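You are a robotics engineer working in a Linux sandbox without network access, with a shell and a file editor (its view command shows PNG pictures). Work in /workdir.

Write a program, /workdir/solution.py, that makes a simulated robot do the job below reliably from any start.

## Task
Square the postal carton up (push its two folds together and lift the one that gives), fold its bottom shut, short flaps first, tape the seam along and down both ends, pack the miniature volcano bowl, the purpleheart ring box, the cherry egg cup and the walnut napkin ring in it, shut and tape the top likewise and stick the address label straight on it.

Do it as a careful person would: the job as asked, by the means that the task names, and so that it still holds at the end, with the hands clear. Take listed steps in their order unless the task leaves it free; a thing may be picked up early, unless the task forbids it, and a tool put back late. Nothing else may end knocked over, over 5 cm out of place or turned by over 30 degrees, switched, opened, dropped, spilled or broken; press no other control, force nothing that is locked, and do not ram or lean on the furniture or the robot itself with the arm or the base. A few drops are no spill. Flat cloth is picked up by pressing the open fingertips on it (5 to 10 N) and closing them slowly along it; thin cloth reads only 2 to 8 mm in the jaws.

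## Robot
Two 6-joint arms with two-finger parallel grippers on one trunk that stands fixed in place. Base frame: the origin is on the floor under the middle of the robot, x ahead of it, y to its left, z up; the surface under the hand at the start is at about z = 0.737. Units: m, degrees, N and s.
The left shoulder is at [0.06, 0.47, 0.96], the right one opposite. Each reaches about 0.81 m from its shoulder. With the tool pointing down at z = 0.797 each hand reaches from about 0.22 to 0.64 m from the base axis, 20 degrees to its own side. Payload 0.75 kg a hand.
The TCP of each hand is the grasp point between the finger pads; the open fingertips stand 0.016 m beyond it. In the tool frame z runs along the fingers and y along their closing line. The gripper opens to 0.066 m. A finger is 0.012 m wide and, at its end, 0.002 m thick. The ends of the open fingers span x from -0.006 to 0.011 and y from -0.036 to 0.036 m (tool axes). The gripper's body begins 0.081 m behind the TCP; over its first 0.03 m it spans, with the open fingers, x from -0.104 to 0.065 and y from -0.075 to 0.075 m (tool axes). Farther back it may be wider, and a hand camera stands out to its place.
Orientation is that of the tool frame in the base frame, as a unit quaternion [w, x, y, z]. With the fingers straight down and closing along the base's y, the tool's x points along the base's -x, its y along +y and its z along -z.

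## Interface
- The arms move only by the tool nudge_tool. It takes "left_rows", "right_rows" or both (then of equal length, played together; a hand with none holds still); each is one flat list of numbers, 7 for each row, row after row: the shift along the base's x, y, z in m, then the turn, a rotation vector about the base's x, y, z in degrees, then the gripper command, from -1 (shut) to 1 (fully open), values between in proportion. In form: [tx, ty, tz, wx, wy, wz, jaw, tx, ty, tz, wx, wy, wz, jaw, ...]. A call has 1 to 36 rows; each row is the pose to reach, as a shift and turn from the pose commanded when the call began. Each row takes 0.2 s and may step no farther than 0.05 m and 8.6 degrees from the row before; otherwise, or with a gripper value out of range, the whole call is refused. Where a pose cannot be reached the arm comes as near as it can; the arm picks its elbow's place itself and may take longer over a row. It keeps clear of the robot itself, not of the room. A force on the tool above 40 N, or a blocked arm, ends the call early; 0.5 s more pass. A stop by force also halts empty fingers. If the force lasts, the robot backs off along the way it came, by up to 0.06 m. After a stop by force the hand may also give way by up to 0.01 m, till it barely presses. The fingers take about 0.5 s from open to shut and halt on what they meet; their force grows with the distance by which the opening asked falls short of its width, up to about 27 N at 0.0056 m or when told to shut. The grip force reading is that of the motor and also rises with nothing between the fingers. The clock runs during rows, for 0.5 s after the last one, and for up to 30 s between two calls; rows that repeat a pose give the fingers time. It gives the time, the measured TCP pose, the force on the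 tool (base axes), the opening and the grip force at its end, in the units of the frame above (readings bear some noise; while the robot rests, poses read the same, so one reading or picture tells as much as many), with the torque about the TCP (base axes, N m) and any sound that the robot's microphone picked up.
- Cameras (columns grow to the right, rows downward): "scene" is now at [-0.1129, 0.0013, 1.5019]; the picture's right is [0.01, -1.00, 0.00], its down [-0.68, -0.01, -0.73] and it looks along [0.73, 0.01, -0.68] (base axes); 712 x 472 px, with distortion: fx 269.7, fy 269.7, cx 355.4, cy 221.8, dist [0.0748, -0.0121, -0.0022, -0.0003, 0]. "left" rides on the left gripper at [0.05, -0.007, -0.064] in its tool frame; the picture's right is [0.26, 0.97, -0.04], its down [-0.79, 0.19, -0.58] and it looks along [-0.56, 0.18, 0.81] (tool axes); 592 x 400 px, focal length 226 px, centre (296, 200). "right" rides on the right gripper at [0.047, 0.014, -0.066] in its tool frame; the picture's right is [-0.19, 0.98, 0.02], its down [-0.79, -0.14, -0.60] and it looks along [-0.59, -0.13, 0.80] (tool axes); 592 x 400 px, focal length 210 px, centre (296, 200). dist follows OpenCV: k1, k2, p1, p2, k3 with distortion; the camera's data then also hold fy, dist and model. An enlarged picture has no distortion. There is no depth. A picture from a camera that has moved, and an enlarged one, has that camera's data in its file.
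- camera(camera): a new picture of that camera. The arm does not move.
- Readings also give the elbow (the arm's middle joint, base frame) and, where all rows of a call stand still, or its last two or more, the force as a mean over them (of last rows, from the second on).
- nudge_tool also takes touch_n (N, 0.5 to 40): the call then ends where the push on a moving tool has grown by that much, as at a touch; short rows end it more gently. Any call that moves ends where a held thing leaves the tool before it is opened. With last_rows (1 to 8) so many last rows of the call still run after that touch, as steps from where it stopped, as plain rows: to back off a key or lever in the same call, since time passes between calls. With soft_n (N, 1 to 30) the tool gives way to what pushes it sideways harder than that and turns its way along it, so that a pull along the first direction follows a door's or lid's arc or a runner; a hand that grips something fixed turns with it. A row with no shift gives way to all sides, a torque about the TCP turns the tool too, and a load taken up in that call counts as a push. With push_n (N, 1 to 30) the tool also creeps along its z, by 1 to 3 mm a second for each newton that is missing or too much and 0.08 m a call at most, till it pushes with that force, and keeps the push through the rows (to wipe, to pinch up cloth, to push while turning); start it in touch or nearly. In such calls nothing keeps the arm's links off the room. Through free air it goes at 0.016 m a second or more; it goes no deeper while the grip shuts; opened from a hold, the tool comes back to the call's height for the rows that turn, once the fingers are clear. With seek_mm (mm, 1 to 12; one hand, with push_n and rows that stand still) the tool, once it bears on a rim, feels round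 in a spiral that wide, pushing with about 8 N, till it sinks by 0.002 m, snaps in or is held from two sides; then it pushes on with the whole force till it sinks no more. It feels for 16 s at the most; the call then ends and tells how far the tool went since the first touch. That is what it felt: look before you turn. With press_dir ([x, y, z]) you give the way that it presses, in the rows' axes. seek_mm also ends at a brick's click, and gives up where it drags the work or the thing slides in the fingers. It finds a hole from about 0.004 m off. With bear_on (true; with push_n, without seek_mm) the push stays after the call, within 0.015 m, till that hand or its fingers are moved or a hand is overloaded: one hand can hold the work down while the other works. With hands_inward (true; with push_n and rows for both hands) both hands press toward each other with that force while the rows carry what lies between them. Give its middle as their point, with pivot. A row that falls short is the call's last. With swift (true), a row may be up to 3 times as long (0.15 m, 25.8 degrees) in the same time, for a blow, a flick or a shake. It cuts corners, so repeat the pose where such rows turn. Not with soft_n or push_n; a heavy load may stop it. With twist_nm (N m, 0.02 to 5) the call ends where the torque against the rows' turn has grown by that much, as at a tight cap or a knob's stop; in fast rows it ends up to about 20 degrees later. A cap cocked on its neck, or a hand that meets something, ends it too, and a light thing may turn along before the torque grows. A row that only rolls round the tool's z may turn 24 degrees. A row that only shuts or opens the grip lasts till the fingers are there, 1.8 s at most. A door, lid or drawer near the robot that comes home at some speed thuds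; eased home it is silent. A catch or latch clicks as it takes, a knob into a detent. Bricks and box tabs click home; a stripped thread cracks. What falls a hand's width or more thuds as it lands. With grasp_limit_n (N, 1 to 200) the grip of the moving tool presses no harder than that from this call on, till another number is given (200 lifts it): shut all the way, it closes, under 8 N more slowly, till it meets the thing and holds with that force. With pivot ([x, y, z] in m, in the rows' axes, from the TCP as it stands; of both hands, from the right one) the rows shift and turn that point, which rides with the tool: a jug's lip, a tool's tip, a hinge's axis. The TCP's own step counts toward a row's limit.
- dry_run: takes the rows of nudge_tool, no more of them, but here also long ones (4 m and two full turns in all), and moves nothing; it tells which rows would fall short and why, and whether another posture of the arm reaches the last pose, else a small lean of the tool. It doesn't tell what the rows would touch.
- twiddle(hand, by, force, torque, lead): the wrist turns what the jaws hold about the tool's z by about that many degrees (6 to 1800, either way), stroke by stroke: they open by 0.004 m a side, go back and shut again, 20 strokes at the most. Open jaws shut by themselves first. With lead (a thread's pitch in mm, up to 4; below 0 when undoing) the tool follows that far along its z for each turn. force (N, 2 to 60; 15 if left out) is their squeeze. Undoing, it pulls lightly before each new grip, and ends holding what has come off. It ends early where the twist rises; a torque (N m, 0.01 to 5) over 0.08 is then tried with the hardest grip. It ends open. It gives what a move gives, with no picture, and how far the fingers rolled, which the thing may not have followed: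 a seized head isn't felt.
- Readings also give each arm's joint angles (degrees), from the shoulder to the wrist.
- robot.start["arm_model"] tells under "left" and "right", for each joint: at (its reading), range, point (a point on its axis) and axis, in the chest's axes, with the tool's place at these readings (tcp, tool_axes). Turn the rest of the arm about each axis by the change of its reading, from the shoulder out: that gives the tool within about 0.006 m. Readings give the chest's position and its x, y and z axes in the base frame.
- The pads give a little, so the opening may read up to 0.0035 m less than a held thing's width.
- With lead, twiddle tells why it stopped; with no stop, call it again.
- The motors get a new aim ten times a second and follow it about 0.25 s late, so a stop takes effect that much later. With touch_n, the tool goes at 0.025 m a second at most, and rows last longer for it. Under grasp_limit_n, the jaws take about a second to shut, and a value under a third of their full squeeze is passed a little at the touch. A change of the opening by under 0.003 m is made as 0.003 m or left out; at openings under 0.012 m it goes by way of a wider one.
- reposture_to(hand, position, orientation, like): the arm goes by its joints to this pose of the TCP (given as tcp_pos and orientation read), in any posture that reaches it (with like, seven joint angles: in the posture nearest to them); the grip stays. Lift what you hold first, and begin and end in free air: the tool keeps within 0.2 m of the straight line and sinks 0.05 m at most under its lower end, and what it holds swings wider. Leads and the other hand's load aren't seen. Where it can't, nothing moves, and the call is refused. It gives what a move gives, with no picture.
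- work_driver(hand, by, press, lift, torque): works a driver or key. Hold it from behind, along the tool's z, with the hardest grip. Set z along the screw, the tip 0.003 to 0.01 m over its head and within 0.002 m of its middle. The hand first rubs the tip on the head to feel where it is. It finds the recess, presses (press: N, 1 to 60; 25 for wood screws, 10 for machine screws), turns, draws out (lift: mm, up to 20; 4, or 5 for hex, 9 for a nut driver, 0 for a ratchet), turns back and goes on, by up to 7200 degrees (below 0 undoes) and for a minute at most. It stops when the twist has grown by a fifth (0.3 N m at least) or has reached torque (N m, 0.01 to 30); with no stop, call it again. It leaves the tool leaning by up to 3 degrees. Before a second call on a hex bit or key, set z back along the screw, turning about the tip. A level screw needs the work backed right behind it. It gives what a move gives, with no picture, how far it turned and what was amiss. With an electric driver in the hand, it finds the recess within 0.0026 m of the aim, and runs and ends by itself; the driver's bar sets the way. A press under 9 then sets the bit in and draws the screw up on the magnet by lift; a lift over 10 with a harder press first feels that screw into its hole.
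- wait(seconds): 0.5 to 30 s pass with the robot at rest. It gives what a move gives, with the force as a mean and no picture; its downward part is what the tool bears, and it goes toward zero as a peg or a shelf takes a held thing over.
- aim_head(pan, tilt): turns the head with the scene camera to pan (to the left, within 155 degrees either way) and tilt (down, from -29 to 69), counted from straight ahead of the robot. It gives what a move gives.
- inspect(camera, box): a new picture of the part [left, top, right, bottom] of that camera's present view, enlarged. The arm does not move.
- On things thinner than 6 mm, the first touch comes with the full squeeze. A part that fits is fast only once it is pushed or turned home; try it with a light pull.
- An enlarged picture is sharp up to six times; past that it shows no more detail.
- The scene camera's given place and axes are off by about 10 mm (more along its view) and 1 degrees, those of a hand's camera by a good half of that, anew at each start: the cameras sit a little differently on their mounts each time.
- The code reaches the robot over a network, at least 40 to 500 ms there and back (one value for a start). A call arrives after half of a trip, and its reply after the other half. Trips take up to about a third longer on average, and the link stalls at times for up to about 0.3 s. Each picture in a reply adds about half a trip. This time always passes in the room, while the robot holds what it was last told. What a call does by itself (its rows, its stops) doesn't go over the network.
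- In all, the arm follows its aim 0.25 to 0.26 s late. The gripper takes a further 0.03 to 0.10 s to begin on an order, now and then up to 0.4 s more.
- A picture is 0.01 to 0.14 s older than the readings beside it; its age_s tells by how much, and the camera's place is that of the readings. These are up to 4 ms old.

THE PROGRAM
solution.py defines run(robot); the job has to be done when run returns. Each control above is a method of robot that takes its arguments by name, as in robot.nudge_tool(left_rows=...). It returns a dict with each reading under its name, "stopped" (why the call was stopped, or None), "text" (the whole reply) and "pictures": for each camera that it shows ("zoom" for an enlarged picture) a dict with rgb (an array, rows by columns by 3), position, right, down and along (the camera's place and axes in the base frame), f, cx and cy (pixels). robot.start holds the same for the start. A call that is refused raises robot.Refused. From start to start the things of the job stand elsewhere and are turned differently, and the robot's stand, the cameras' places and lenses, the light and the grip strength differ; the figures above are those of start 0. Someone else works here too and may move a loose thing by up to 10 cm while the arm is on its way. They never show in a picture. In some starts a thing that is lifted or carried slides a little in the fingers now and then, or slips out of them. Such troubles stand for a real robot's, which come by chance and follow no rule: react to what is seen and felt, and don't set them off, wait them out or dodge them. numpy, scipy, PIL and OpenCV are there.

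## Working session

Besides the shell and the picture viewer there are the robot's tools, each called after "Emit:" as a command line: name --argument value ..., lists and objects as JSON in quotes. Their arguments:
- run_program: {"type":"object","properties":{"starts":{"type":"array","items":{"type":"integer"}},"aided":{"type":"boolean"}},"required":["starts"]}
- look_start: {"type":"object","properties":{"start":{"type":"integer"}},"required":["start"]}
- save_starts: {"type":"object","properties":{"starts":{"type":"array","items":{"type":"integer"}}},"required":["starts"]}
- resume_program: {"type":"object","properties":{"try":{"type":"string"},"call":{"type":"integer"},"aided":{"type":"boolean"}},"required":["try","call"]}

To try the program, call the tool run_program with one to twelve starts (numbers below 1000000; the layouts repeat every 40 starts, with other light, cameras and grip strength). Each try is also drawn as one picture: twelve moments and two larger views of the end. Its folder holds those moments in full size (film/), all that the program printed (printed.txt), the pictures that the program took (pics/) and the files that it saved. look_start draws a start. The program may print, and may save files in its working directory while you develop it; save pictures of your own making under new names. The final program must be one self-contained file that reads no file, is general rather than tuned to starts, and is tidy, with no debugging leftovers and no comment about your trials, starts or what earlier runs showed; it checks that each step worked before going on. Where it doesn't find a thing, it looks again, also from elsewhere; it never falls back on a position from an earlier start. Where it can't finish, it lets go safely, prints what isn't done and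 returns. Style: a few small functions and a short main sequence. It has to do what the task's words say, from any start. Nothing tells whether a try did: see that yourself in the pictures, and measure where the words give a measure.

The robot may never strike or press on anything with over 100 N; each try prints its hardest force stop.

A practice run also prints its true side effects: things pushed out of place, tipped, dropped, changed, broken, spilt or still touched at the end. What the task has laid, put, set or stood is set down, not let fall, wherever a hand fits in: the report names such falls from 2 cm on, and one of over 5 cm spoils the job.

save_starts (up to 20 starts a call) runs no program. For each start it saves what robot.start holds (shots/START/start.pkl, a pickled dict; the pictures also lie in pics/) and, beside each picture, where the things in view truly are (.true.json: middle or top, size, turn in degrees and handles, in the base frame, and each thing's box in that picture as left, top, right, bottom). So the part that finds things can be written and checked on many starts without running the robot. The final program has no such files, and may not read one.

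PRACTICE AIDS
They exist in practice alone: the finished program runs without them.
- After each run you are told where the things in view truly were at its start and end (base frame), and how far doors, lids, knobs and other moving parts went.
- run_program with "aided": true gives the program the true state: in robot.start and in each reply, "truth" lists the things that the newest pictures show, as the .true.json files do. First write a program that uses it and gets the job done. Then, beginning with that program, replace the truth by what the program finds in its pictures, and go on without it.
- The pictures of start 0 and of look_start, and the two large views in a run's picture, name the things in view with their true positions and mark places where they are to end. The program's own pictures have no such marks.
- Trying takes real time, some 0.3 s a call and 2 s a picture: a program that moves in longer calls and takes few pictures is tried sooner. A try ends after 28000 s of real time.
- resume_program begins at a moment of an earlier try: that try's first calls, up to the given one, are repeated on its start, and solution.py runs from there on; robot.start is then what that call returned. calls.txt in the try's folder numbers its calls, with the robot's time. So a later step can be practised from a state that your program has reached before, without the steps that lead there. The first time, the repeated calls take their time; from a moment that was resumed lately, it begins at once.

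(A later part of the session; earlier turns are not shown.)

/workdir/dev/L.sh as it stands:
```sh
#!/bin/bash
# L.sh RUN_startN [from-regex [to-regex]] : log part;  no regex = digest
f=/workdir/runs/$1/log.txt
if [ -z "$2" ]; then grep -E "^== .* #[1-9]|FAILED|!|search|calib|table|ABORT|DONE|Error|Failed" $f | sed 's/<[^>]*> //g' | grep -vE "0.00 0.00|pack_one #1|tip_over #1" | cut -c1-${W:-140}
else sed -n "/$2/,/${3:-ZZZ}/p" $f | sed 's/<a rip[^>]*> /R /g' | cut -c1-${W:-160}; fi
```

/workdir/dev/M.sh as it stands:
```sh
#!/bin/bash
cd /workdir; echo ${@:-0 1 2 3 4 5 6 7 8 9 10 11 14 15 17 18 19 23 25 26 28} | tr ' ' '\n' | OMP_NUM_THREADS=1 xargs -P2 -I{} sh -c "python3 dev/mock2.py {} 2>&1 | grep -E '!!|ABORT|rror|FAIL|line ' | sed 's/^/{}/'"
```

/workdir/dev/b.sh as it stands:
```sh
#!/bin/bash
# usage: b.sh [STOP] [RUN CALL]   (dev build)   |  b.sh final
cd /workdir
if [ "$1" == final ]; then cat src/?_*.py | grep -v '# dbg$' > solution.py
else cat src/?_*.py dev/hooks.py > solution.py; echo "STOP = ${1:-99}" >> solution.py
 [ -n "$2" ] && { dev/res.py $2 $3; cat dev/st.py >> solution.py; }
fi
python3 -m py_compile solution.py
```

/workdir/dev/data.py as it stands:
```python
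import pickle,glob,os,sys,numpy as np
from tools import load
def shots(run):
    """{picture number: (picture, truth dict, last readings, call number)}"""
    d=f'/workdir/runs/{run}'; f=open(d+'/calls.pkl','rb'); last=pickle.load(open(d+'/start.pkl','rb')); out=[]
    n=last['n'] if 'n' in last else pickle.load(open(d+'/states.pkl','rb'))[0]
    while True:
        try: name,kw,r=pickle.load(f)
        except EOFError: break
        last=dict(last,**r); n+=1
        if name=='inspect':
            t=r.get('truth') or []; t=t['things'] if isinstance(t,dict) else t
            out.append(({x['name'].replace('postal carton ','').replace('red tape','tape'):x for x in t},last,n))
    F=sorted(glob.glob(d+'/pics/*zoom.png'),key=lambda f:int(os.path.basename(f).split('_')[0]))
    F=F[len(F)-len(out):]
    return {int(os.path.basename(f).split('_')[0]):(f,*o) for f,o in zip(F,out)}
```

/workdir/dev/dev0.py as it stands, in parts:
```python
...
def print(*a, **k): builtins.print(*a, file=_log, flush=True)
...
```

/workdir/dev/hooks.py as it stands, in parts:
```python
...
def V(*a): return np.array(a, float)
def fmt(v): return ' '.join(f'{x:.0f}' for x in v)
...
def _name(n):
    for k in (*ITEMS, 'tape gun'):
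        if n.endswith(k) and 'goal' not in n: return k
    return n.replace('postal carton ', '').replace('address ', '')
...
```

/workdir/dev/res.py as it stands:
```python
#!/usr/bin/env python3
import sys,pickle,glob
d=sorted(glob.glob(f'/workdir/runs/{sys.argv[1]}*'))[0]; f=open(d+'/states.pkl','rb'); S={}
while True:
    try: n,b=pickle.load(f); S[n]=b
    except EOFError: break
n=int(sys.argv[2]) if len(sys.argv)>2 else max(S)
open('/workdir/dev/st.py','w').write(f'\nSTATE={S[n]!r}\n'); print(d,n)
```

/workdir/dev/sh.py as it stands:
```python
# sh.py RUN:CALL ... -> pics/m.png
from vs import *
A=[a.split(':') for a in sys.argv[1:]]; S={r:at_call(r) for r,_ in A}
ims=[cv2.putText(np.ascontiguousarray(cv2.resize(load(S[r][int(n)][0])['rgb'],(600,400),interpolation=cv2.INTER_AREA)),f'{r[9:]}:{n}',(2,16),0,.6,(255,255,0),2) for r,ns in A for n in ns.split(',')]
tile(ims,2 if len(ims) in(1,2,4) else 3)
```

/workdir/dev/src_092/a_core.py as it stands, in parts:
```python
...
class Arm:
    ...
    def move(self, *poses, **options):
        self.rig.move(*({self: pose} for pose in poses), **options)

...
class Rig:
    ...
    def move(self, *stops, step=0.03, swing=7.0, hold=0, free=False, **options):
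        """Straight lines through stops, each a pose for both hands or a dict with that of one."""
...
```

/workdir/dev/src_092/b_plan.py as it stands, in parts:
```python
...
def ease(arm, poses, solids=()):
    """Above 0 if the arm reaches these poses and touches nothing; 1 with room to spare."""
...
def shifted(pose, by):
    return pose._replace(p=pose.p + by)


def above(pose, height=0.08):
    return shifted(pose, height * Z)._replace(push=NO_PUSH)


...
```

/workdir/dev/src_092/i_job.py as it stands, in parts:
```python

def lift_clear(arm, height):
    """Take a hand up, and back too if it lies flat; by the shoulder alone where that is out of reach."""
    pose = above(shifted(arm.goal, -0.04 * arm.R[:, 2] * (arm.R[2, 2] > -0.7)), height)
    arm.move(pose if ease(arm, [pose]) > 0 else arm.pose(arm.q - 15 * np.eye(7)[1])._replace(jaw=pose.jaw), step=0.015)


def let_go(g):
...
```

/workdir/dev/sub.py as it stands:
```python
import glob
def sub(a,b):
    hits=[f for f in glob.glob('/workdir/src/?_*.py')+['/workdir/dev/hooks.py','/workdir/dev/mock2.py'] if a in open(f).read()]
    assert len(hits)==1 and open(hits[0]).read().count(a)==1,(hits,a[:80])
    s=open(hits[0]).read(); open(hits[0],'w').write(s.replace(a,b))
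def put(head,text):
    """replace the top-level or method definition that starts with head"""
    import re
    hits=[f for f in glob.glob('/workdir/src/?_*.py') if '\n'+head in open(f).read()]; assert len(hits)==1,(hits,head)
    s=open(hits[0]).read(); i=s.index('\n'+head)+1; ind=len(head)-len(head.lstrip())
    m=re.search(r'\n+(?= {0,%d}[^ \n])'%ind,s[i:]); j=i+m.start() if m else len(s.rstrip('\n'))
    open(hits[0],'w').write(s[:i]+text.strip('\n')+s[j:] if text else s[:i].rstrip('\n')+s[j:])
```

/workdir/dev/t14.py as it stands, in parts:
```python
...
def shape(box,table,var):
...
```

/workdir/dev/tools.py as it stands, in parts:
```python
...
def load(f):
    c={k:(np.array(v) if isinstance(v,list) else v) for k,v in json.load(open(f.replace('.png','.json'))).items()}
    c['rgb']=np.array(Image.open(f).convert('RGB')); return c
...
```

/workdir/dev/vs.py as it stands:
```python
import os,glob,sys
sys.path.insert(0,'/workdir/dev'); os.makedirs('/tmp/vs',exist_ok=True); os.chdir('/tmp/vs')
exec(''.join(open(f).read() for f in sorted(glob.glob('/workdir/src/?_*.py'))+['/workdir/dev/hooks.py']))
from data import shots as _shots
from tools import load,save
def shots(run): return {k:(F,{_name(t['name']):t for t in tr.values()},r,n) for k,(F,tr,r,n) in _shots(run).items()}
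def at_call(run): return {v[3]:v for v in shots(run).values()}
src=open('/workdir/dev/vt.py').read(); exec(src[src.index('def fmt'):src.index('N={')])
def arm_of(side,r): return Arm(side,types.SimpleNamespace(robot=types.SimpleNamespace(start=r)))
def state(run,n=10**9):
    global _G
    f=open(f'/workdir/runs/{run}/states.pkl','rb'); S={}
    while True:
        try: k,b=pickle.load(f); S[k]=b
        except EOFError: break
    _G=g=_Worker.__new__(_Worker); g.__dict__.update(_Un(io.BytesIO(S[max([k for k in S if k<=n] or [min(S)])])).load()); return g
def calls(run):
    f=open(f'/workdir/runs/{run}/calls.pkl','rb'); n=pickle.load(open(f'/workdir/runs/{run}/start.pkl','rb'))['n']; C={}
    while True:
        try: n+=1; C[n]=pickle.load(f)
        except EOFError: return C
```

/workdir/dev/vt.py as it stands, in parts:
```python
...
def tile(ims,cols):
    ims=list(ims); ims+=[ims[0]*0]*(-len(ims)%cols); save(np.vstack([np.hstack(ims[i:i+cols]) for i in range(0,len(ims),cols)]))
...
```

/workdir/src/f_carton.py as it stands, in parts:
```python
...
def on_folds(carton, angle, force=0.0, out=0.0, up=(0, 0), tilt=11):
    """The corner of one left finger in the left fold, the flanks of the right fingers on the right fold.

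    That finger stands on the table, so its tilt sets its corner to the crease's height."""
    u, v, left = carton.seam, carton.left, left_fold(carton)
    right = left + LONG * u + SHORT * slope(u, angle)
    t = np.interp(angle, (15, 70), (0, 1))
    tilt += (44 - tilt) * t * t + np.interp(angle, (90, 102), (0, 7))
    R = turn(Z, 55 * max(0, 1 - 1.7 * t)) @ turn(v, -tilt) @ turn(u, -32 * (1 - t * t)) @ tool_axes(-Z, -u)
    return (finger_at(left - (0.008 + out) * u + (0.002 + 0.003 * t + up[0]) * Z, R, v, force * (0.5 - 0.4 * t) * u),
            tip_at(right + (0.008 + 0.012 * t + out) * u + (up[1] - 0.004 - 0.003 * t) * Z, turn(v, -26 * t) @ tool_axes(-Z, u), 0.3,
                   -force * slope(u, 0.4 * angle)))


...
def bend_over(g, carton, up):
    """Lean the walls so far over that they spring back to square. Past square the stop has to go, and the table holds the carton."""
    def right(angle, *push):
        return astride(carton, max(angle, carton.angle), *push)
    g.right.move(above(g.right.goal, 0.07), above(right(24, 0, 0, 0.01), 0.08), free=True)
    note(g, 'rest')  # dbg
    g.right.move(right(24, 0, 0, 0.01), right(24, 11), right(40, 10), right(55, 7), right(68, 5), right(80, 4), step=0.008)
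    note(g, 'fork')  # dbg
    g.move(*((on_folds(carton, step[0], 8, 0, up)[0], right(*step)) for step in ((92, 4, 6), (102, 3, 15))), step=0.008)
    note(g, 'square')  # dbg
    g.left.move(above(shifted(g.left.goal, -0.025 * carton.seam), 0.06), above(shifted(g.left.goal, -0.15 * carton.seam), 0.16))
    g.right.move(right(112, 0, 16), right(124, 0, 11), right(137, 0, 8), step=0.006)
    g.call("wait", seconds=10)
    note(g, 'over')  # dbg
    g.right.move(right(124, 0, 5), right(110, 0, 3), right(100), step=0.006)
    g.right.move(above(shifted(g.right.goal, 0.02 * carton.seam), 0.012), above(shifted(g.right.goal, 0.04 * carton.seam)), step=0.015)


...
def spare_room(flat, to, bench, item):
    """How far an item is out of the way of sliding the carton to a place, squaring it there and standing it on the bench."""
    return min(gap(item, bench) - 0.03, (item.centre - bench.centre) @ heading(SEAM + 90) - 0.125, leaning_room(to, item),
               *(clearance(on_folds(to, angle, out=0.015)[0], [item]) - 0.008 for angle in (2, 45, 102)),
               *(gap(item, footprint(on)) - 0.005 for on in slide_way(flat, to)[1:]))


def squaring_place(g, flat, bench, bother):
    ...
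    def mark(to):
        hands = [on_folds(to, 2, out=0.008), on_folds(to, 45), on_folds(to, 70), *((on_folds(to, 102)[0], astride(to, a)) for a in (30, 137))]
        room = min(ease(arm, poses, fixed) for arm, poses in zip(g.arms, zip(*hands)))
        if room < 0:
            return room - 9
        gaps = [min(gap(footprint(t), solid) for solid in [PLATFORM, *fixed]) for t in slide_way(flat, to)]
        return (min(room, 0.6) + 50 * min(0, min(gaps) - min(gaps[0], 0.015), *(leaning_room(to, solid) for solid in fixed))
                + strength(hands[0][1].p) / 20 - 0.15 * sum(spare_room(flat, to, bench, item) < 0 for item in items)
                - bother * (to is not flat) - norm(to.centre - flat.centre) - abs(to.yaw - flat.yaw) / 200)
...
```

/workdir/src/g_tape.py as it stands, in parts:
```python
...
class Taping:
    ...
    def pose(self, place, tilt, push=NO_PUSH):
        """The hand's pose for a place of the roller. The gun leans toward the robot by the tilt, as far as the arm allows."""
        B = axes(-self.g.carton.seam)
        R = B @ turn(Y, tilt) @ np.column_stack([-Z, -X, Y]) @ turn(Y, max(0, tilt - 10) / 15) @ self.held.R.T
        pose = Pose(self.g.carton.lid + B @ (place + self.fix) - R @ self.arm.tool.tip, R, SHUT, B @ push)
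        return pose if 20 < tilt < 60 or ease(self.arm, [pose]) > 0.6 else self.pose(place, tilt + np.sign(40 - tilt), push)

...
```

```bash
cd /workdir; cp -r src dev/src_100; for s in 68 62 95 51 42 44 46 47 48 50 52; do echo "### $s"; W=110 dev/L.sh 100_start$s | grep -vE "^calib|^table|DONE"; done
```

```text
### 68
  search volcano bowl 0.06 0.52
  156 FAILED the volcano bowl was moved @1089: 380 -20 742 yaw -87 tilt 0 a -1 
== 0 square_up #1 call 164 t 284 cpu 33
  204 FAILED the carton did not open @1094: 387 -22 746 yaw -88 tilt 2 a 2  | l 2 -2 2 F 5 -6 -0 g 66 | r 2 7 
== 0 square_up #2 call 212 t 360 cpu 40
  search carton 0.29 0.47
  search egg cup 0.49 0.73
  search egg cup 0.19 0.76
  search napkin ring 0.19 0.76
  search volcano bowl 0.10 0.58
  search ring box 0.39 0.72
  !! tight swing left 14
  !! tight swing left 13
  search ring box 0.26 0.73
  ! 612 stopped in row 29 (left hand): the held thing left the tool
### 62
  search napkin ring 0.46 0.72
  155 FAILED the napkin ring was moved @1089: 429 -83 741 yaw -89 tilt 0 a -1 
== 0 square_up #1 call 163 t 256 cpu 33
  search ring box 0.32 0.56
  search carton 0.29 0.52
  search volcano bowl 0.39 0.55
  search volcano bowl 0.11 0.55
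  search ring box 0.18 0.64
  search napkin ring 0.45 0.72
  search napkin ring 0.29 0.69
  search egg cup 0.37 0.72
  search egg cup 0.10 0.72
  !! centre box 20 36 -17 0
  search label feeder 0.43 0.81
### 95
  search egg cup 0.51 0.76
  search carton 0.33 0.47
  search carton 0.30 0.45
  search napkin ring 0.14 0.64
  search volcano bowl 0.10 0.54
  search ring box 0.27 0.73
  search egg cup 0.50 0.77
  search egg cup 0.24 0.72
  search label feeder 0.47 0.79
### 51
  search carton 0.28 0.44
  search egg cup 0.49 0.74
  search egg cup 0.12 0.71
  422 FAILED the egg cup was moved @923: 427 -48 792 yaw -20 tilt 90 a -1 tb-24
== 7 pack_one #2 call 430 t 770 cpu 76
  search volcano bowl 0.35 0.52
== 7 pack_one #3 call 455 t 805 cpu 81
  search volcano bowl 0.12 0.51
  search egg cup 0.34 0.73
  search napkin ring 0.29 0.72
  search ring box 0.25 0.76
  search label feeder 0.42 0.78
### 42
  search volcano bowl 0.38 0.65
  search napkin ring 0.24 0.82
  search ring box 0.36 0.81
  search ring box 0.22 0.83
  search egg cup 0.24 0.86
  search volcano bowl 0.14 0.68
### 44
  search carton 0.41 0.60
  search napkin ring 0.33 0.81
  search volcano bowl 0.18 0.57
  search ring box 0.20 0.78
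  search egg cup 0.33 0.81
  ! 507 stopped in row 6 (right hand): the held thing left the tool
  509 FAILED a thing slipped from the hand @1500: 432 -40 793 yaw -18 tilt 90 a 89 tb52 tr88 | r 2 1 2 F 0 -1 
== 13 tape #1 call 520 t 965 cpu 87
  !! fallen gun 491 -467 742 0 0 100
  search label feeder 0.56 0.85
### 46
  search carton 0.28 0.48
  search ring box 0.49 0.71
  search ring box 0.26 0.66
  search egg cup 0.40 0.67
  search egg cup 0.32 0.64
  search napkin ring 0.39 0.69
  search volcano bowl 0.22 0.53
  !! centre box 17 35 -18 0
  search label feeder 0.41 0.81
  search carton 0.37 0.52
### 47
  search carton 0.37 0.59
  ! 215 stopped in row 28 (left hand): the held thing left the tool
  search ring box 0.36 0.86
  !! tight swing right 8
  search egg cup 0.26 0.87
  search napkin ring 0.26 0.84
  search volcano bowl 0.31 0.60
  search volcano bowl 0.20 0.62
  search label feeder 0.44 0.90
### 48
  search carton 0.34 0.51
  search volcano bowl 0.15 0.57
  search napkin ring 0.45 0.80
  search egg cup 0.34 0.84
  482 FAILED the egg cup was moved @923: 421 -44 791 yaw -10 tilt 90 a -1 tb-24
== 9 pack_one #2 call 490 t 885 cpu 89
  !! tight swing right 15
  search egg cup 0.35 0.83
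  !! tight swing right 19
  !! tight swing right 20
  search ring box 0.28 0.80
  search label feeder 0.50 0.89
### 50
  search carton 0.32 0.51
  search volcano bowl 0.21 0.47
  search ring box 0.35 0.81
  search napkin ring 0.53 0.74
  search napkin ring 0.49 0.75
  search egg cup 0.33 0.73
  search egg cup 0.31 0.72
  search label feeder 0.58 0.82
### 52
  search ring box 0.35 0.73
  search volcano bowl 0.30 0.59
  ! 230 stopped in row 28 (left hand): the held thing left the tool
  search carton 0.42 0.60
  search ring box 0.25 0.74
  search napkin ring 0.54 0.76
  search napkin ring 0.25 0.76
  search volcano bowl 0.34 0.58
  search volcano bowl 0.12 0.58
  search egg cup 0.29 0.81
  !! centre box 22 30 -18 0
  search label feeder 0.43 0.85
```

```bash
cd /workdir; W=165 dev/L.sh 100_start93 "== 0" | grep -v "^  [0-9]* \(grip\|put\)" | head -90
```

```text
== 0 square_up #0 call 131 t 206 cpu 24
  place 360 -203 -94 -> 380 -160 -75 bench 400 -125 736
  shift volcano bowl left 262 102 736 -> 280 190 736 60 -73 -70 -61 -61 -59 -49 -30 -29 -22 -21 -21 -20 ease 100 89 -0.98
  search volcano bowl 0.32 0.52
  shift napkin ring left 343 68 736 -> 280 80 736 0 -105 -105 -104 -104 -103 -95 -94 -92 -88 -74 -70 -58 ease 71 100 -1.00
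  170 ring box 0.75 637 -96 -9 | e -6 1 yaw 65
  shift ring box right 637 -96 736 -> 320 140 736 40 -195 -159 -140 -135 -134 -121 -113 -110 -107 -106 -105 -104 ease 81 32 -0.82
  search ring box 0.35 0.75
  179 ring box 0.76 637 -96 -10 | e -6 1 yaw 65
  slide 2 -26 -97 0
  196 carton 0.41 360 -203 -94 2 0 0 0 -0 | e -4 2 yaw -94 tilt 0 a 2 
  201 carton 0.48 389 -150 -78 2 0 -0 -0 -0 | e ? yaw -78 tilt 0 a -1 
  place 389 -150 -78 -> 380 -160 -75 bench 400 -125 736
  slide -4 -25 -97 0
  203 carton 0.40 389 -150 -78 2 0 0 -0 0 | e -4 2 yaw -78 tilt 0 a 2 
  208 carton 0.47 380 -162 -79 2 0 0 0 -0 | e ? yaw -79 tilt 0 a -1 
  place 380 -162 -79 -> 380 -162 -79 bench 400 -125 736
  shift ring box left 323 147 736 -> 460 170 736 0 -135 -134 -110 -105 ease 77 89 -1.00
  search ring box 0.38 0.76
  shift napkin ring left 280 81 736 -> 300 80 736 0 -170 -157 -131 -131 -119 -118 -117 -109 ease 100 100 -1.00
  search napkin ring 0.22 0.74
  256 carton 0.41 380 -162 -79 2 0 -0 0 0 | e -4 2 yaw -79 tilt 0 a 2 
  273 up -4 1 force 25 span 0.346: 368 -84 740 yaw -78 tilt 0 a 8  | l 4 -0 4 F -5 18 4 g 66 | r 1 9 1 F 4 -21 -2 g 42
  275 span 0.347: 364 -88 741 yaw -77 tilt 0 a 37  | l 0 -1 3 F -8 8 5 g 66 | r -0 5 -1 F 1 -5 -2 g 42
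  280 rest: 368 -82 742 yaw -78 tilt 1 a 29  | l 8 5 4 F -5 16 18 g 66 | r 2 2 1 F 5 1 -1 g 66
  282 fork: 372 -82 746 yaw -77 tilt 0 a 78  | l 8 5 4 F -5 18 18 g 66 | r 4 1 7 F -3 -6 1 g 66
  ! 283 stopped in row 8 (right hand): the force on the tool passed its limit at 40 N (the readings are from after the stop)
  286 FAILED a move was cut short @1094: 377 -78 747 yaw -76 tilt 2 a 83  | l 4 2 -0 F 0 2 0 g 66 | r 0 -2 0 F -1 -1 -0 g 66
  search carton 0.27 0.48
  296 carton 0.27 346 75 -90 1 -0 0 0 -0 | e ? yaw -77 tilt 33 a -1 
== 0 square_up #1 call 296 t 528 cpu 67
  place 346 75 -90 -> 360 -260 -90 bench 400 -125 736
  search egg cup -0.00 0.72
  305 FAILED the egg cup was not found @1089: 369 -7 797 yaw -77 tilt 33 a -1 
  313 carton 0.24 346 77 -89 1 0 0 -0 -0 | e ? yaw -77 tilt 33 a -1 
== 0 square_up #2 call 313 t 565 cpu 70
  place 346 77 -89 -> 360 -260 -90 bench 400 -125 736
  search egg cup -0.00 0.72
  322 FAILED the egg cup was not found @1089: 369 -7 797 yaw -77 tilt 33 a -1 
  330 carton 0.23 346 74 -90 1 0 -0 -0 -0 | e ? yaw -77 tilt 33 a -1 
== 0 square_up #3 call 330 t 585 cpu 74
  place 346 74 -90 -> 360 -260 -90 bench 400 -125 736
  search egg cup -0.00 0.72
  339 FAILED the egg cup was not found @1089: 369 -7 797 yaw -77 tilt 33 a -1 
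  347 carton 0.24 346 73 -89 1 0 -0 -0 -0 | e ? yaw -77 tilt 33 a -1 
== 0 square_up #4 call 347 t 606 cpu 77
  place 346 73 -89 -> 360 -260 -90 bench 400 -125 736
  search egg cup -0.00 0.72
  356 FAILED the egg cup was not found @1089: 369 -7 797 yaw -77 tilt 33 a -1 
  364 carton 0.24 346 72 -89 2 0 -0 -0 -0 | e ? yaw -77 tilt 33 a -1 
== 0 square_up #5 call 364 t 627 cpu 81
  place 346 72 -89 -> 360 -260 -90 bench 400 -125 736
  search egg cup -0.00 0.72
  373 FAILED the egg cup was not found @1089: 369 -7 797 yaw -77 tilt 33 a -1 
  381 carton 0.24 346 77 -90 2 0 -0 -0 -0 | e ? yaw -77 tilt 33 a -1 
ABORT Traceback (most recent call last):
  File "solution.py", line 1807, in run
    for g.k in range(g.k, min(STOP, len(JOB))): until(g, *JOB[g.k][1:])
                                                ~~~~~^^^^^^^^^^^^^^^^^^
  File "solution.py", line 1674, in until
    raise Failed(reason)
<run_path>.Failed: the egg cup was not found
```

```bash
cd /workdir/dev; OMP_NUM_THREADS=1 python3 sh.py 100_start93:280,282,286,296; cat > _t.py <<'E'
from vs import *
C=calls('100_start93')
for n in range(272,294):
    name,kw,r=C[n]
    if name in('inspect','camera'): continue
    tr=r.get('truth') or []; T={_name(t['name']):t for t in (tr['things'] if isinstance(tr,dict) else tr)}
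    c=T.get('postal carton',{})
    print(n,name,[ (k[0],len(v)//7) for k,v in kw.items() if k.endswith('rows')],'L',fmt(V(*r['left_tcp_pos'])*1000),'F',fmt(r['left_contact_force']),'R',fmt(V(*r['right_tcp_pos'])*1000),'F',fmt(r['right_contact_force']),c.get('centre'),c.get('tilt'),T.get('left wall',{}).get('now'))
E
python3 _t.py; cd ..; grep -h -E " (rest|fork|square|over):" runs/100_start*/log.txt | cut -c1-130
```

```text
  223 rest: 354 -53 735 yaw -83 tilt 1 a 30  | l 3 2 4 F 0 2 4 g 66 | r -1 -1 -3 F 4 2 -1 g 66
  225 fork: 355 -56 740 yaw -82 tilt 1 a 80  | l -0 -0 4 F -0 2 5 g 66 | r 5 4 9 F -3 -7 3 g 66
  227 square: 355 -55 737 yaw -82 tilt 2 a 101  | l 0 1 4 F -3 7 6 g 65 | r 2 -4 4 F -7 -14 22 g 66
  231 over: 363 -54 733 yaw -82 tilt 0 a 135  | l -1 1 1 F 3 -3 -3 g 66 | r 7 1 6 F -2 -8 16 g 65
  174 rest: 361 -150 745 yaw -86 tilt 1 a 30  | l 5 3 2 F 1 2 1 g 66 | r 1 2 1 F 5 0 -1 g 66
  176 fork: 363 -151 748 yaw -85 tilt 1 a 78  | l 5 3 2 F 0 2 2 g 66 | r 6 -1 5 F 1 -7 2 g 66
  178 square: 364 -149 746 yaw -85 tilt 2 a 101  | l 6 4 2 F -4 13 10 g 66 | r 3 -1 4 F -5 -8 22 g 66
  182 over: 370 -157 742 yaw -86 tilt 0 a 135  | l -1 1 -1 F 4 -4 -3 g 66 | r 6 -4 6 F -5 -7 19 g 66
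  216 rest: 377 -120 746 yaw -96 tilt 1 a 28  | l 6 2 5 F -0 0 3 g 66 | r 0 2 2 F 4 -1 -1 g 66
  218 fork: 378 -122 749 yaw -95 tilt 2 a 78  | l 5 2 5 F -0 2 0 g 66 | r 5 -0 4 F -3 -8 7 g 66
  220 square: 379 -124 744 yaw -95 tilt 0 a 103  | l 8 4 5 F 1 4 6 g 66 | r 2 4 1 F -0 -1 16 g 66
  224 over: 385 -126 744 yaw -95 tilt 0 a 135  | l 1 2 -1 F 3 -3 -3 g 66 | r 5 -1 6 F -4 -7 20 g 65
  184 rest: 405 -138 739 yaw -84 tilt 1 a 30  | l 6 2 5 F 3 0 2 g 66 | r -1 -0 -1 F 5 1 -1 g 66
  186 fork: 407 -139 742 yaw -84 tilt 1 a 79  | l 6 2 5 F 1 1 2 g 66 | r 2 2 6 F -2 -5 2 g 66
  188 square: 408 -137 741 yaw -84 tilt 2 a 100  | l 7 4 6 F -4 9 9 g 66 | r 0 -1 4 F -7 -10 22 g 66
  192 over: 416 -146 737 yaw -85 tilt 0 a 135  | l -0 1 -2 F 3 -2 -2 g 66 | r 4 -4 6 F -5 -9 19 g 66
  192 rest: 364 -104 742 yaw -85 tilt 1 a 30  | l 5 0 5 F 1 2 3 g 66 | r 1 -2 1 F 5 1 -2 g 66
  194 fork: 366 -105 746 yaw -84 tilt 2 a 79  | l 5 0 5 F -0 3 4 g 66 | r 5 -1 6 F -3 -8 5 g 66
  196 square: 367 -104 744 yaw -84 tilt 2 a 102  | l 5 1 5 F -3 7 6 g 65 | r 1 -2 4 F -7 -12 25 g 66
  200 over: 375 -110 740 yaw -84 tilt 0 a 135  | l -2 1 -2 F 3 -3 -2 g 66 | r 4 -3 7 F -4 -9 22 g 66
  177 rest: 378 -168 751 yaw -86 tilt 1 a 33  | l 6 0 3 F 4 -2 -2 g 66 | r -0 2 -4 F 5 2 -2 g 66
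  179 fork: 382 -168 755 yaw -84 tilt 0 a 81  | l 6 0 3 F 3 -0 1 g 66 | r 6 5 9 F -0 -3 -1 g 66
  181 square: 381 -169 752 yaw -84 tilt 2 a 101  | l 4 1 3 F -1 7 6 g 66 | r 4 -2 5 F -7 -10 20 g 66
  185 over: 386 -168 749 yaw -84 tilt 0 a 135  | l 1 -4 1 F 3 -4 -1 g 66 | r 6 2 6 F -6 -5 13 g 66
  199 rest: 376 -91 744 yaw -94 tilt 1 a 28  | l 4 1 0 F 2 -2 -3 g 66 | r 1 -1 0 F 4 2 -1 g 66
  201 fork: 378 -91 749 yaw -94 tilt 1 a 76  | l 6 3 0 F 3 -2 -2 g 66 | r 6 -0 8 F -3 -8 4 g 66
  203 square: 379 -88 745 yaw -94 tilt 2 a 100  | l 7 5 0 F -4 12 8 g 65 | r 6 0 5 F -4 -6 18 g 66
  207 over: 382 -96 742 yaw -93 tilt 0 a 135  | l 1 -1 1 F 4 -1 -3 g 66 | r 6 -0 6 F -5 -8 19 g 66
  203 rest: 374 -108 749 yaw -88 tilt 1 a 29  | l 7 2 5 F -0 2 3 g 66 | r 0 1 1 F 4 1 -1 g 66
  205 fork: 376 -109 752 yaw -87 tilt 1 a 77  | l 7 2 5 F -0 3 5 g 66 | r 6 -2 5 F -4 -7 3 g 66
  207 square: 377 -108 750 yaw -87 tilt 2 a 101  | l 8 3 5 F -4 12 14 g 66 | r 6 0 5 F -2 -4 20 g 66
  211 over: 383 -116 747 yaw -88 tilt 0 a 135  | l 1 1 -2 F 4 -2 -2 g 66 | r 8 -3 7 F -5 -7 20 g 65
  239 rest: 364 -76 743 yaw -89 tilt 1 a 29  | l 5 3 5 F -1 2 6 g 66 | r 1 1 -0 F 4 1 -2 g 66
  241 fork: 366 -76 747 yaw -88 tilt 0 a 78  | l 5 3 5 F 0 4 5 g 66 | r 5 2 6 F -3 -7 3 g 66
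  243 square: 366 -76 744 yaw -89 tilt 2 a 101  | l 6 4 6 F -2 7 10 g 66 | r 2 1 5 F -5 -8 20 g 66
  247 over: 371 -84 741 yaw -88 tilt 0 a 135  | l 1 3 -4 F 3 -2 -3 g 66 | r 5 -2 7 F -5 -7 18 g 66
  239 rest: 383 -15 744 yaw -86 tilt 1 a 29  | l 1 2 3 F -2 4 5 g 66 | r 1 -0 0 F 5 3 -1 g 66
  241 fork: 385 -16 748 yaw -85 tilt 2 a 77  | l 1 2 3 F -1 4 5 g 66 | r 8 -2 6 F -4 -9 4 g 66
  243 square: 386 -15 746 yaw -84 tilt 2 a 101  | l 1 4 3 F -6 12 12 g 65 | r 4 -1 5 F -4 -9 21 g 66
  247 over: 396 -23 742 yaw -85 tilt 0 a 135  | l -2 1 -2 F 4 -2 -2 g 66 | r 10 -4 7 F -3 -9 19 g 65
  280 rest: 368 -82 742 yaw -78 tilt 1 a 29  | l 8 5 4 F -5 16 18 g 66 | r 2 2 1 F 5 1 -1 g 66
  282 fork: 372 -82 746 yaw -77 tilt 0 a 78  | l 8 5 4 F -5 18 18 g 66 | r 4 1 7 F -3 -6 1 g 66
  240 rest: 347 -70 745 yaw -72 tilt 1 a 30  | l 4 2 -0 F 1 4 7 g 66 | r -0 3 -0 F 5 2 -2 g 66
  242 fork: 349 -70 749 yaw -71 tilt 1 a 78  | l 3 2 -0 F 0 4 8 g 66 | r 4 0 6 F 1 -6 2 g 66
  244 square: 350 -69 747 yaw -71 tilt 2 a 100  | l 4 3 0 F -7 13 11 g 66 | r 6 -2 6 F -6 -12 24 g 66
  248 over: 362 -74 743 yaw -72 tilt 0 a 135  | l 3 -2 1 F 2 -4 -1 g 66 | r 9 -2 6 F -4 -8 19 g 65Traceback (most recent call last):
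  File "/workdir/dev/_t.py", line 6, in <module>
    tr=r.get('truth') or []; T={_name(t['name']):t for t in (tr['things'] if isinstance(tr,dict) else tr)}
                                ^^^^^
NameError: name '_name' is not defined. Did you mean: 'name'?
```

View /workdir/pics/m.png

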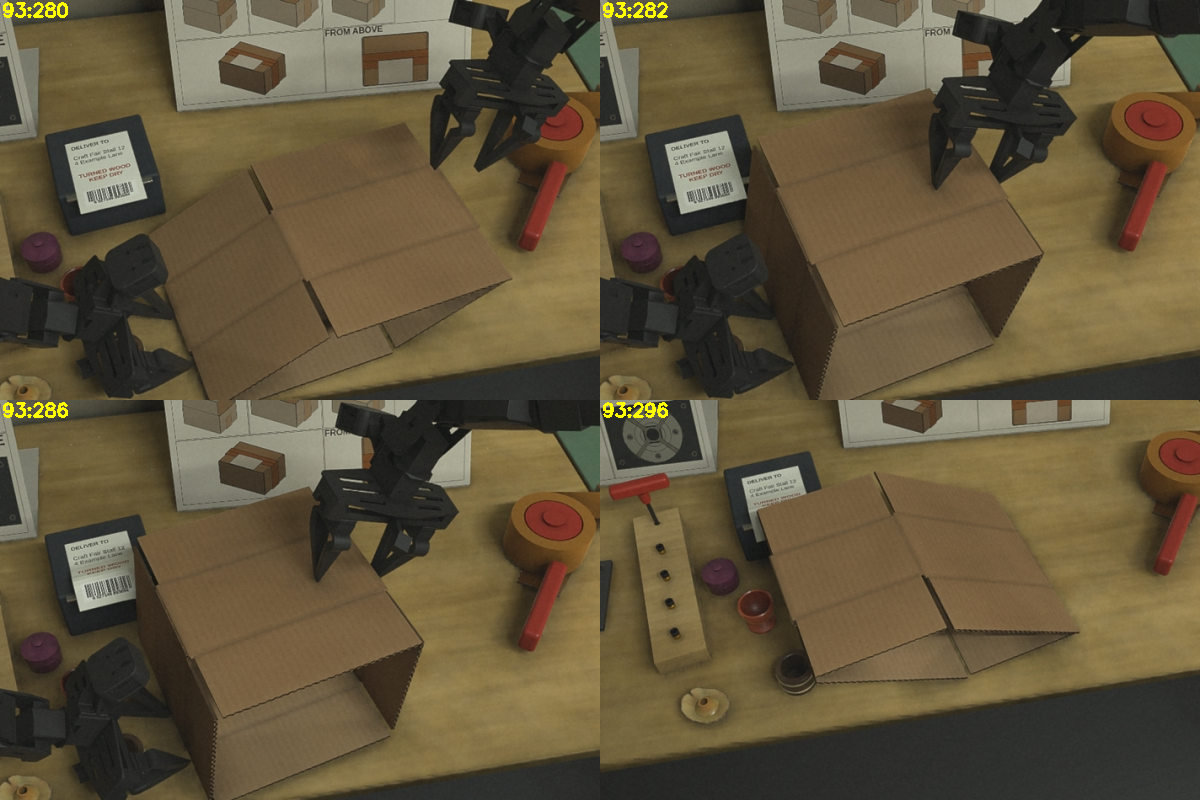

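```bash
cd /workdir/dev; sed -i 's/^from vs import \*/from vs import *; from vs import _name/' _t.py; sed -i "s/'R',fmt/'M',r['left_moment'],'q',fmt(r['left_joint angles']),'R',fmt/" _t.py; python3 _t.py; cd ..; grep -h -E " up .* force" runs/100_start*/log.txt | cut -c1-140; cd dev; cat > _t2.py <<'E'
from vs import *
S=at_call('100_start93'); S2=at_call('100_start52')
ims=[]
for s,n in ((S,273),(S,275),(S,280),(S,282),(S,286),(S2,205)):
    im=load(s[n][0])['rgb']; h,w=im.shape[:2]
    x0=0.12 if s is S else 0.17
    ims.append(cv2.resize(np.ascontiguousarray(im[int(.62*h):int(.98*h),int(x0*w):int((x0+.3)*w)]),(500,400),interpolation=cv2.INTER_CUBIC))
tile(ims,3)
E
python3 _t2.py
```

```text
272 nudge_tool [('l', 1), ('r', 1)] L 347 8 781 F -5 18 4 M [0.55, 0.28, 0.17] q 49 41 0 94 57 32 -15 R 419 -335 774 F 4 -21 -2 [0.368, -0.084, 0.74] 0 8.1
274 nudge_tool [('l', 13), ('r', 13)] L 328 18 780 F -8 8 5 M [0.1, 0.09, 0.26] q 47 44 0 85 46 50 -47 R 411 -308 846 F 1 -5 -2 [0.364, -0.087, 0.741] 0 37.1
276 nudge_tool [('l', 14), ('r', 14)] L 339 36 764 F -6 18 18 M [0.01, 0.9, -0.6] q 51 38 0 113 131 23 -144 R 395 -229 898 F -3 -7 3 [0.368, -0.082, 0.743] 2 74.4
277 wait [] L 339 36 764 F -6 17 18 M [0.01, 0.86, -0.62] q 51 38 0 113 131 23 -144 R 395 -228 899 F -2 -8 4 [0.368, -0.082, 0.743] 2 74.6
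278 nudge_tool [('r', 12)] L 339 35 765 F -5 16 18 M [0.1, 0.78, -0.61] q 51 38 0 113 131 23 -144 R 418 -339 822 F 1 2 2 [0.368, -0.082, 0.742] 1 28.9
279 nudge_tool [('r', 17)] L 339 35 765 F -5 16 18 M [0.12, 0.74, -0.65] q 51 38 0 113 131 23 -144 R 409 -306 884 F 5 1 -1 [0.368, -0.082, 0.742] 1 28.9
281 nudge_tool [('r', 34)] L 339 35 765 F -5 18 18 M [0.11, 0.9, -0.55] q 51 38 0 113 131 23 -144 R 389 -194 898 F -3 -6 1 [0.372, -0.082, 0.746] 0 77.1
283 nudge_tool [('l', 8), ('r', 8)] L 342 40 764 F -2 2 3 M [-0.02, -0.17, 0.0] q 50 39 0 116 142 30 -156 R 398 -174 902 F 3 -0 2 [0.375, -0.08, 0.747] 3 84.3
284 reposture_to [] L 344 41 764 F -0 0 -0 M [0.14, 0.08, 0.07] q 50 39 0 115 142 30 -155 R 398 -174 902 F 3 1 2 [0.376, -0.079, 0.747] 2 84.0
285 reposture_to [] L 346 42 764 F 0 2 0 M [-0.04, 0.03, 0.01] q 50 39 0 115 142 30 -156 R 398 -176 902 F -1 -1 -0 [0.377, -0.078, 0.747] 2 82.9
287 wait [] L 346 42 764 F -1 1 -0 M [-0.08, 0.1, 0.02] q 50 39 0 115 142 30 -156 R 398 -176 902 F -2 -2 -1 [0.377, -0.078, 0.747] 2 82.9
288 nudge_tool [('l', 3)] L 346 42 764 F -3 3 0 M [-0.1, 0.01, -0.06] q 50 39 0 115 142 30 -156 R 398 -176 902 F -2 -2 -1 [0.378, -0.077, 0.747] 2 82.9
289 nudge_tool [('l', 16)] L 323 70 988 F -0 0 -4 M [0.0, -0.06, 0.01] q 47 3 0 116 63 26 -72 R 401 -174 910 F -2 -1 1 [0.369, -0.007, 0.797] 33 35.0
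290 wait [] L 323 71 988 F 0 -0 -3 M [-0.05, -0.05, 0.05] q 47 3 0 116 62 26 -71 R 401 -174 910 F -2 -1 2 [0.369, -0.007, 0.797] 33 35.0
291 nudge_tool [('r', 3)] L 323 71 988 F -1 -0 -5 M [-0.02, -0.08, 0.01] q 47 3 0 116 62 26 -71 R 403 -173 916 F -1 1 -3 [0.369, -0.007, 0.797] 33 35.0
292 nudge_tool [('r', 6)] L 323 71 988 F -1 -1 -3 M [-0.03, -0.06, 0.01] q 47 3 0 116 62 26 -71 R 403 -176 1003 F 0 -1 -4 [0.369, -0.007, 0.797] 33 35.0
293 nudge_tool [('l', 18), ('r', 18)] L 297 439 1035 F 3 1 2 M [-0.04, -0.02, -0.06] q 3 -22 0 117 6 86 6 R 397 -453 1128 F 1 0 -3 [0.369, -0.007, 0.797] 33 None
  216 up -7 1 force 25 span 0.347: 356 -51 733 yaw -83 tilt 0 a 6  | l 4 2 4 F -0 18 8 g 66 | r 2 10 -1 F 2 -24 -2 g 43
  167 up -4 0 force 27 span 0.350: 363 -148 742 yaw -86 tilt 0 a 7  | l 6 1 3 F -4 23 7 g 66 | r 2 9 -0 F 2 -24 -1 g 43
  209 up -7 1 force 27 span 0.348: 379 -120 744 yaw -96 tilt 0 a 8  | l 4 1 6 F -5 23 5 g 66 | r 1 10 0 F -2 -21 -1 g 43
  177 up -7 0 force 27 span 0.348: 405 -137 737 yaw -85 tilt 0 a 8  | l 5 1 6 F -4 20 8 g 66 | r -2 9 -1 F 3 -23 -1 g 43
  185 up -7 -1 force 27 span 0.349: 364 -101 740 yaw -85 tilt 0 a 8  | l 5 1 5 F -3 20 5 g 66 | r -1 9 1 F 2 -23 -1 g 43
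  170 up -4 1 force 25 span 0.349: 378 -168 749 yaw -85 tilt 0 a 8  | l 3 -2 3 F -0 15 7 g 66 | r 3 5 -1 F -1 -24 1 g 43
  192 up -2 0 force 27 span 0.348: 377 -90 742 yaw -94 tilt 0 a 8  | l 3 0 0 F 2 16 3 g 66 | r 5 10 1 F -0 -20 -1 g 43
  196 up -4 0 force 27 span 0.347: 376 -107 747 yaw -87 tilt 0 a 8  | l 6 1 4 F -1 17 5 g 66 | r 1 11 2 F 4 -22 0 g 43
  232 up -7 0 force 27 span 0.346: 367 -77 741 yaw -89 tilt 0 a 7  | l 4 0 4 F -2 20 4 g 66 | r 3 9 -0 F 2 -22 -3 g 43
  200 up -2 0 force 25 span 0.346: 381 -10 746 yaw -87 tilt 2 a 2  | l 4 3 2 F -6 21 6 g 66 | r -0 11 1 F 4 -19 -2 g 43
  232 up -2 -0 force 25 span 0.348: 386 -12 742 yaw -87 tilt 0 a 7  | l 5 3 3 F -6 20 8 g 66 | r -1 11 0 F 2 -18 -2 g 43
  273 up -4 1 force 25 span 0.346: 368 -84 740 yaw -78 tilt 0 a 8  | l 4 -0 4 F -5 18 4 g 66 | r 1 9 1 F 4 -21 -2 g 42
  233 up -2 1 force 23 span 0.347: 348 -70 743 yaw -72 tilt 0 a 8  | l 3 -1 0 F -6 18 3 g 66 | r 1 8 -0 F 10 -19 -1 g 43
```

View /workdir/pics/m.png

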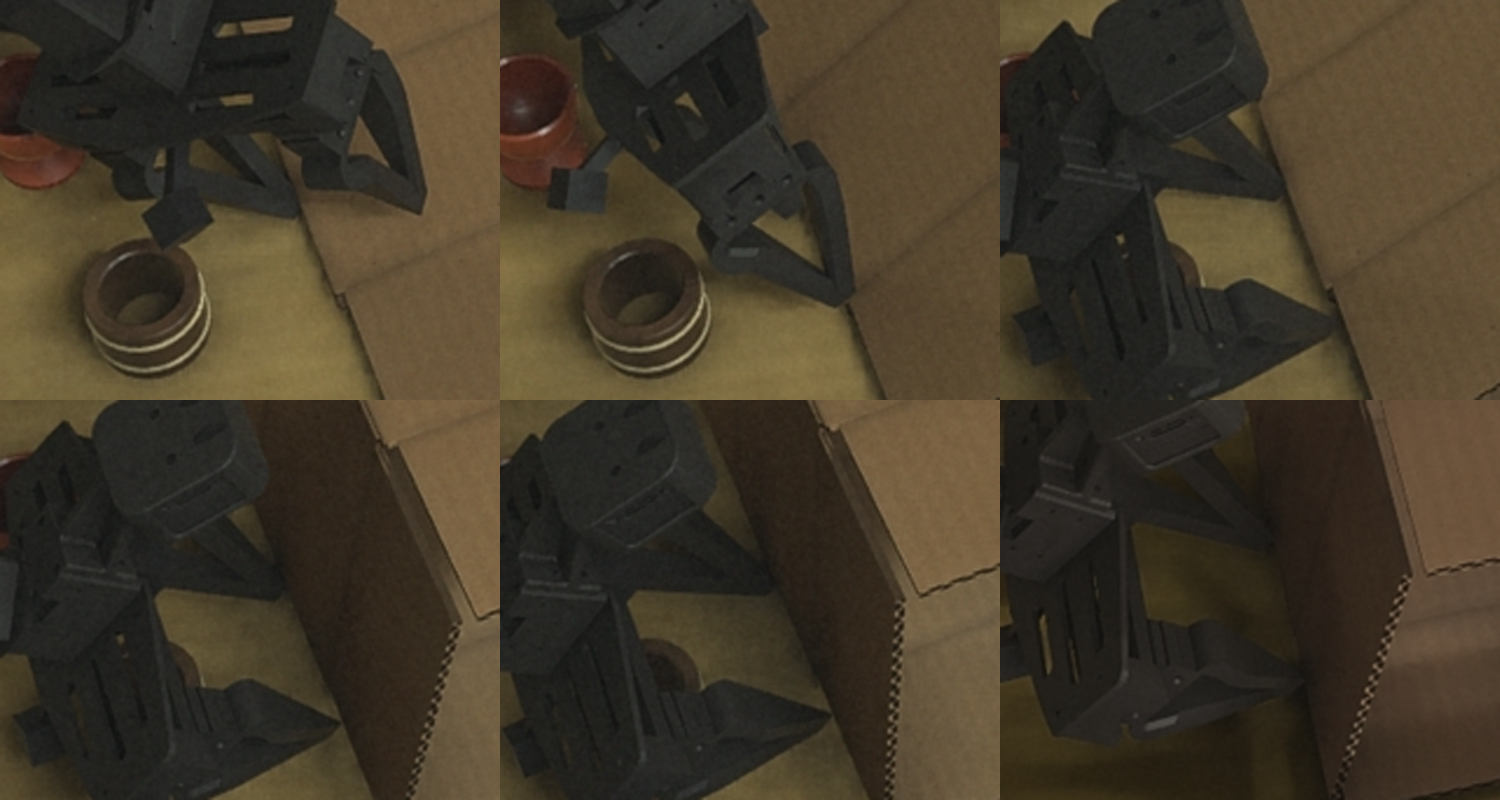

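```bash
cd /workdir/dev && cat > _e.py <<'E'
from sub import *
sub("np.interp(angle, (90, 102), (0, 7))","np.interp(angle, (80, 95), (0, 7))")
sub("for step in ((92, 4, 6), (102, 3, 15)))","for step in ((90, 4, 6), (97, 2, 14)))")
sub("g.right.move(right(112, 0, 16), right(124, 0, 11), right(137, 0, 8), step=0.006)","g.right.move(right(110, 0, 15), right(124, 0, 11), right(137, 0, 7), step=0.006)")
sub("for angle in (2, 45, 102)),","for angle in (2, 45, 97)),")
sub("*((on_folds(to, 102)[0], astride","*((on_folds(to, 97)[0], astride")
put('def lift_clear(','''
def lift_clear(arm, height):
    """Draw a hand back and take it up; by the shoulder alone where that is out of reach."""
    way = [above(shifted(arm.goal, -0.035 * arm.R[:, 2]), up) for up in (0.005, height - 0.02)]
    arm.move(*way if ease(arm, way) > -1 else [arm.pose(arm.q - 15 * np.eye(7)[1])._replace(jaw=arm.goal.jaw)], step=0.015)
''')
E
python3 _e.py; cat mock2.py | head -70
```

```text
import sys,os,pickle,json,glob,numpy as np
sys.path.insert(0,'/workdir/dev'); from layouts import things
s=sys.argv[1]; os.makedirs(f'/tmp/m{s}',exist_ok=True); os.chdir(f'/tmp/m{s}')
exec(compile(''.join(open(f).read() for f in sorted(glob.glob('/workdir/src/?_*.py'))+['/workdir/dev/hooks.py']),'/workdir/solution.py','exec'))
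T={_name(k):v for k,v in things(s).items()}
for f in glob.glob(f'/workdir/runs/*_start{s}/truth.pkl'):
    for t in pickle.load(open(f,'rb')).values(): T.setdefault(_name(t['name']),t)
miss=[k for k in('postal carton','tape gun','label','screw rack',*ITEMS) if k not in T]
if miss: print(s,'missing',miss); sys.exit()
class Refused(Exception): pass
class Mock:
    Refused=Refused
    def __init__(m):
        m.start=pickle.load(open(f'/workdir/shots/{s}/start.pkl','rb')); m.r=dict(m.start,text='',stopped=None); m.r['pictures']=dict(m.r['pictures'],zoom=dict(m.r['pictures']['scene'],rgb=np.zeros((20,30,3),np.uint8)))
    def nudge_tool(m,**k):
        L=sys._getframe(3).f_locals; g=_G; W=[f.name for f in traceback.extract_stack()]
        f=sys._getframe(); skip=[]
        while f: skip+=[f.f_locals['name']] if f.f_code.co_name in('pick','put') else []; f=f.f_back
        if 'swing' not in W: skip+=['carton']+['tape gun']*('tape' in W)+['label feeder']*('take_label' in W)
        for a,P in L['rows'].items():
            q=a.q; worst=(9,''); S={n:[t.solid] if n in (*ITEMS,'carton') else [bounds([p],t.place[2]) for p in t.parts] for n,t in g.things.items() if n not in skip}; S['back']=[TABLE_BACK]
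            for x,_ in P[:L['count']]:
                q2=a.angles(x)
                if q2 is not None and abs(q2-q).max()>45: log('  !! jump',a.side,fmt(q),'->',fmt(q2),where())
                q=q if q2 is None else q2
                worst=min(worst,(clearance(x,[PLATFORM])-1e-6,'platform'),*((clearance(x,v),n) for n,v in S.items()))
            if worst[0]<.004: log('  !! near',a.side,worst[1],round(worst[0]*1000),where())
            m.r.update({a.side+'_tcp_pos':x.p,a.side+'_orientation':np.roll(Rot.from_matrix(x.R).as_quat(),1),a.side+'_joint angles':q,a.side+'_finger_gap':max(.04,(x.jaw+1)*.033),a.side+'_contact_force':V(0,0,20*(balls(x)[0][:,2].min()<g.table+.002))})
        return dict(m.r)
    def __getattr__(m,n): return lambda **k: dict(m.r)
def see(g,name,guesses=None):
    g.table=T['postal carton']['foot_top_z'][0]; G=guesses or [g.things[name]]
    t=G[-2] if len(G)==5 else G[-1] if len(G)==3 else G[0]
    if name not in g.things:
        r=T[{'carton':'postal carton','label feeder':'label'}.get(name,name)]; c=V(*r['centre']); yaw=r.get('yaw',0)+90*(name=='label feeder')
        if name=='carton': c=c+.075*heading(yaw)
        if name=='screw rack': yaw+=90
        t=t._replace(place=(*c[:2],yaw,*t.place[3:]),table=g.table)
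    g.things[name]=t; g.matches[name]=1; return t
Worker.see=see; Worker.look_closely=lambda g,name,G:(1,G[0]); NOTES=False
calibrate=lambda g:0; near_edge=lambda g:(.08,.28) if s in("6","10") else (0,.27 if s in("0","4","20","21","23") else .24)
fit=lambda shot,model,guess,*a,**k:(1,np.array(guess,float)); covered=lambda *a:True; seen=lambda *a:0
if len(sys.argv)>2: STOP=int(sys.argv[2])
run(Mock()); os.system(f"echo '#' {s}; grep -E '!!|FAILED|Error|ABORT|line |  (shift|place|in|label yaw|stand) ' log.txt | cut -c1-150 | uniq | head -40")
```

```bash
cd /workdir/dev && cat > _e.py <<'E'
from sub import *
sub("if ease(arm, way) > -1 else","if ease(arm, way) > -0.5 else")
E
python3 _e.py; cd ..; dev/b.sh && time dev/M.sh 1 2 9 13 14 15 20 21 25 26 27 29
```

```text
15  !! near left label feeder -3 tip_over:1241/carry_box:1209
15  !! near left screw rack 0 tip_over:1241/carry_box:1211
15  !! near left screw rack 4 pack_one:927/shift_item:869/pick:813
26  !! near left label feeder 4 9/make_room:1080/shift_item:869/pick:812
26  !! near left label feeder -5 9/make_room:1080/shift_item:869/pick:813
real	1m44.321s
user	3m17.397s
sys	0m0.558s
```

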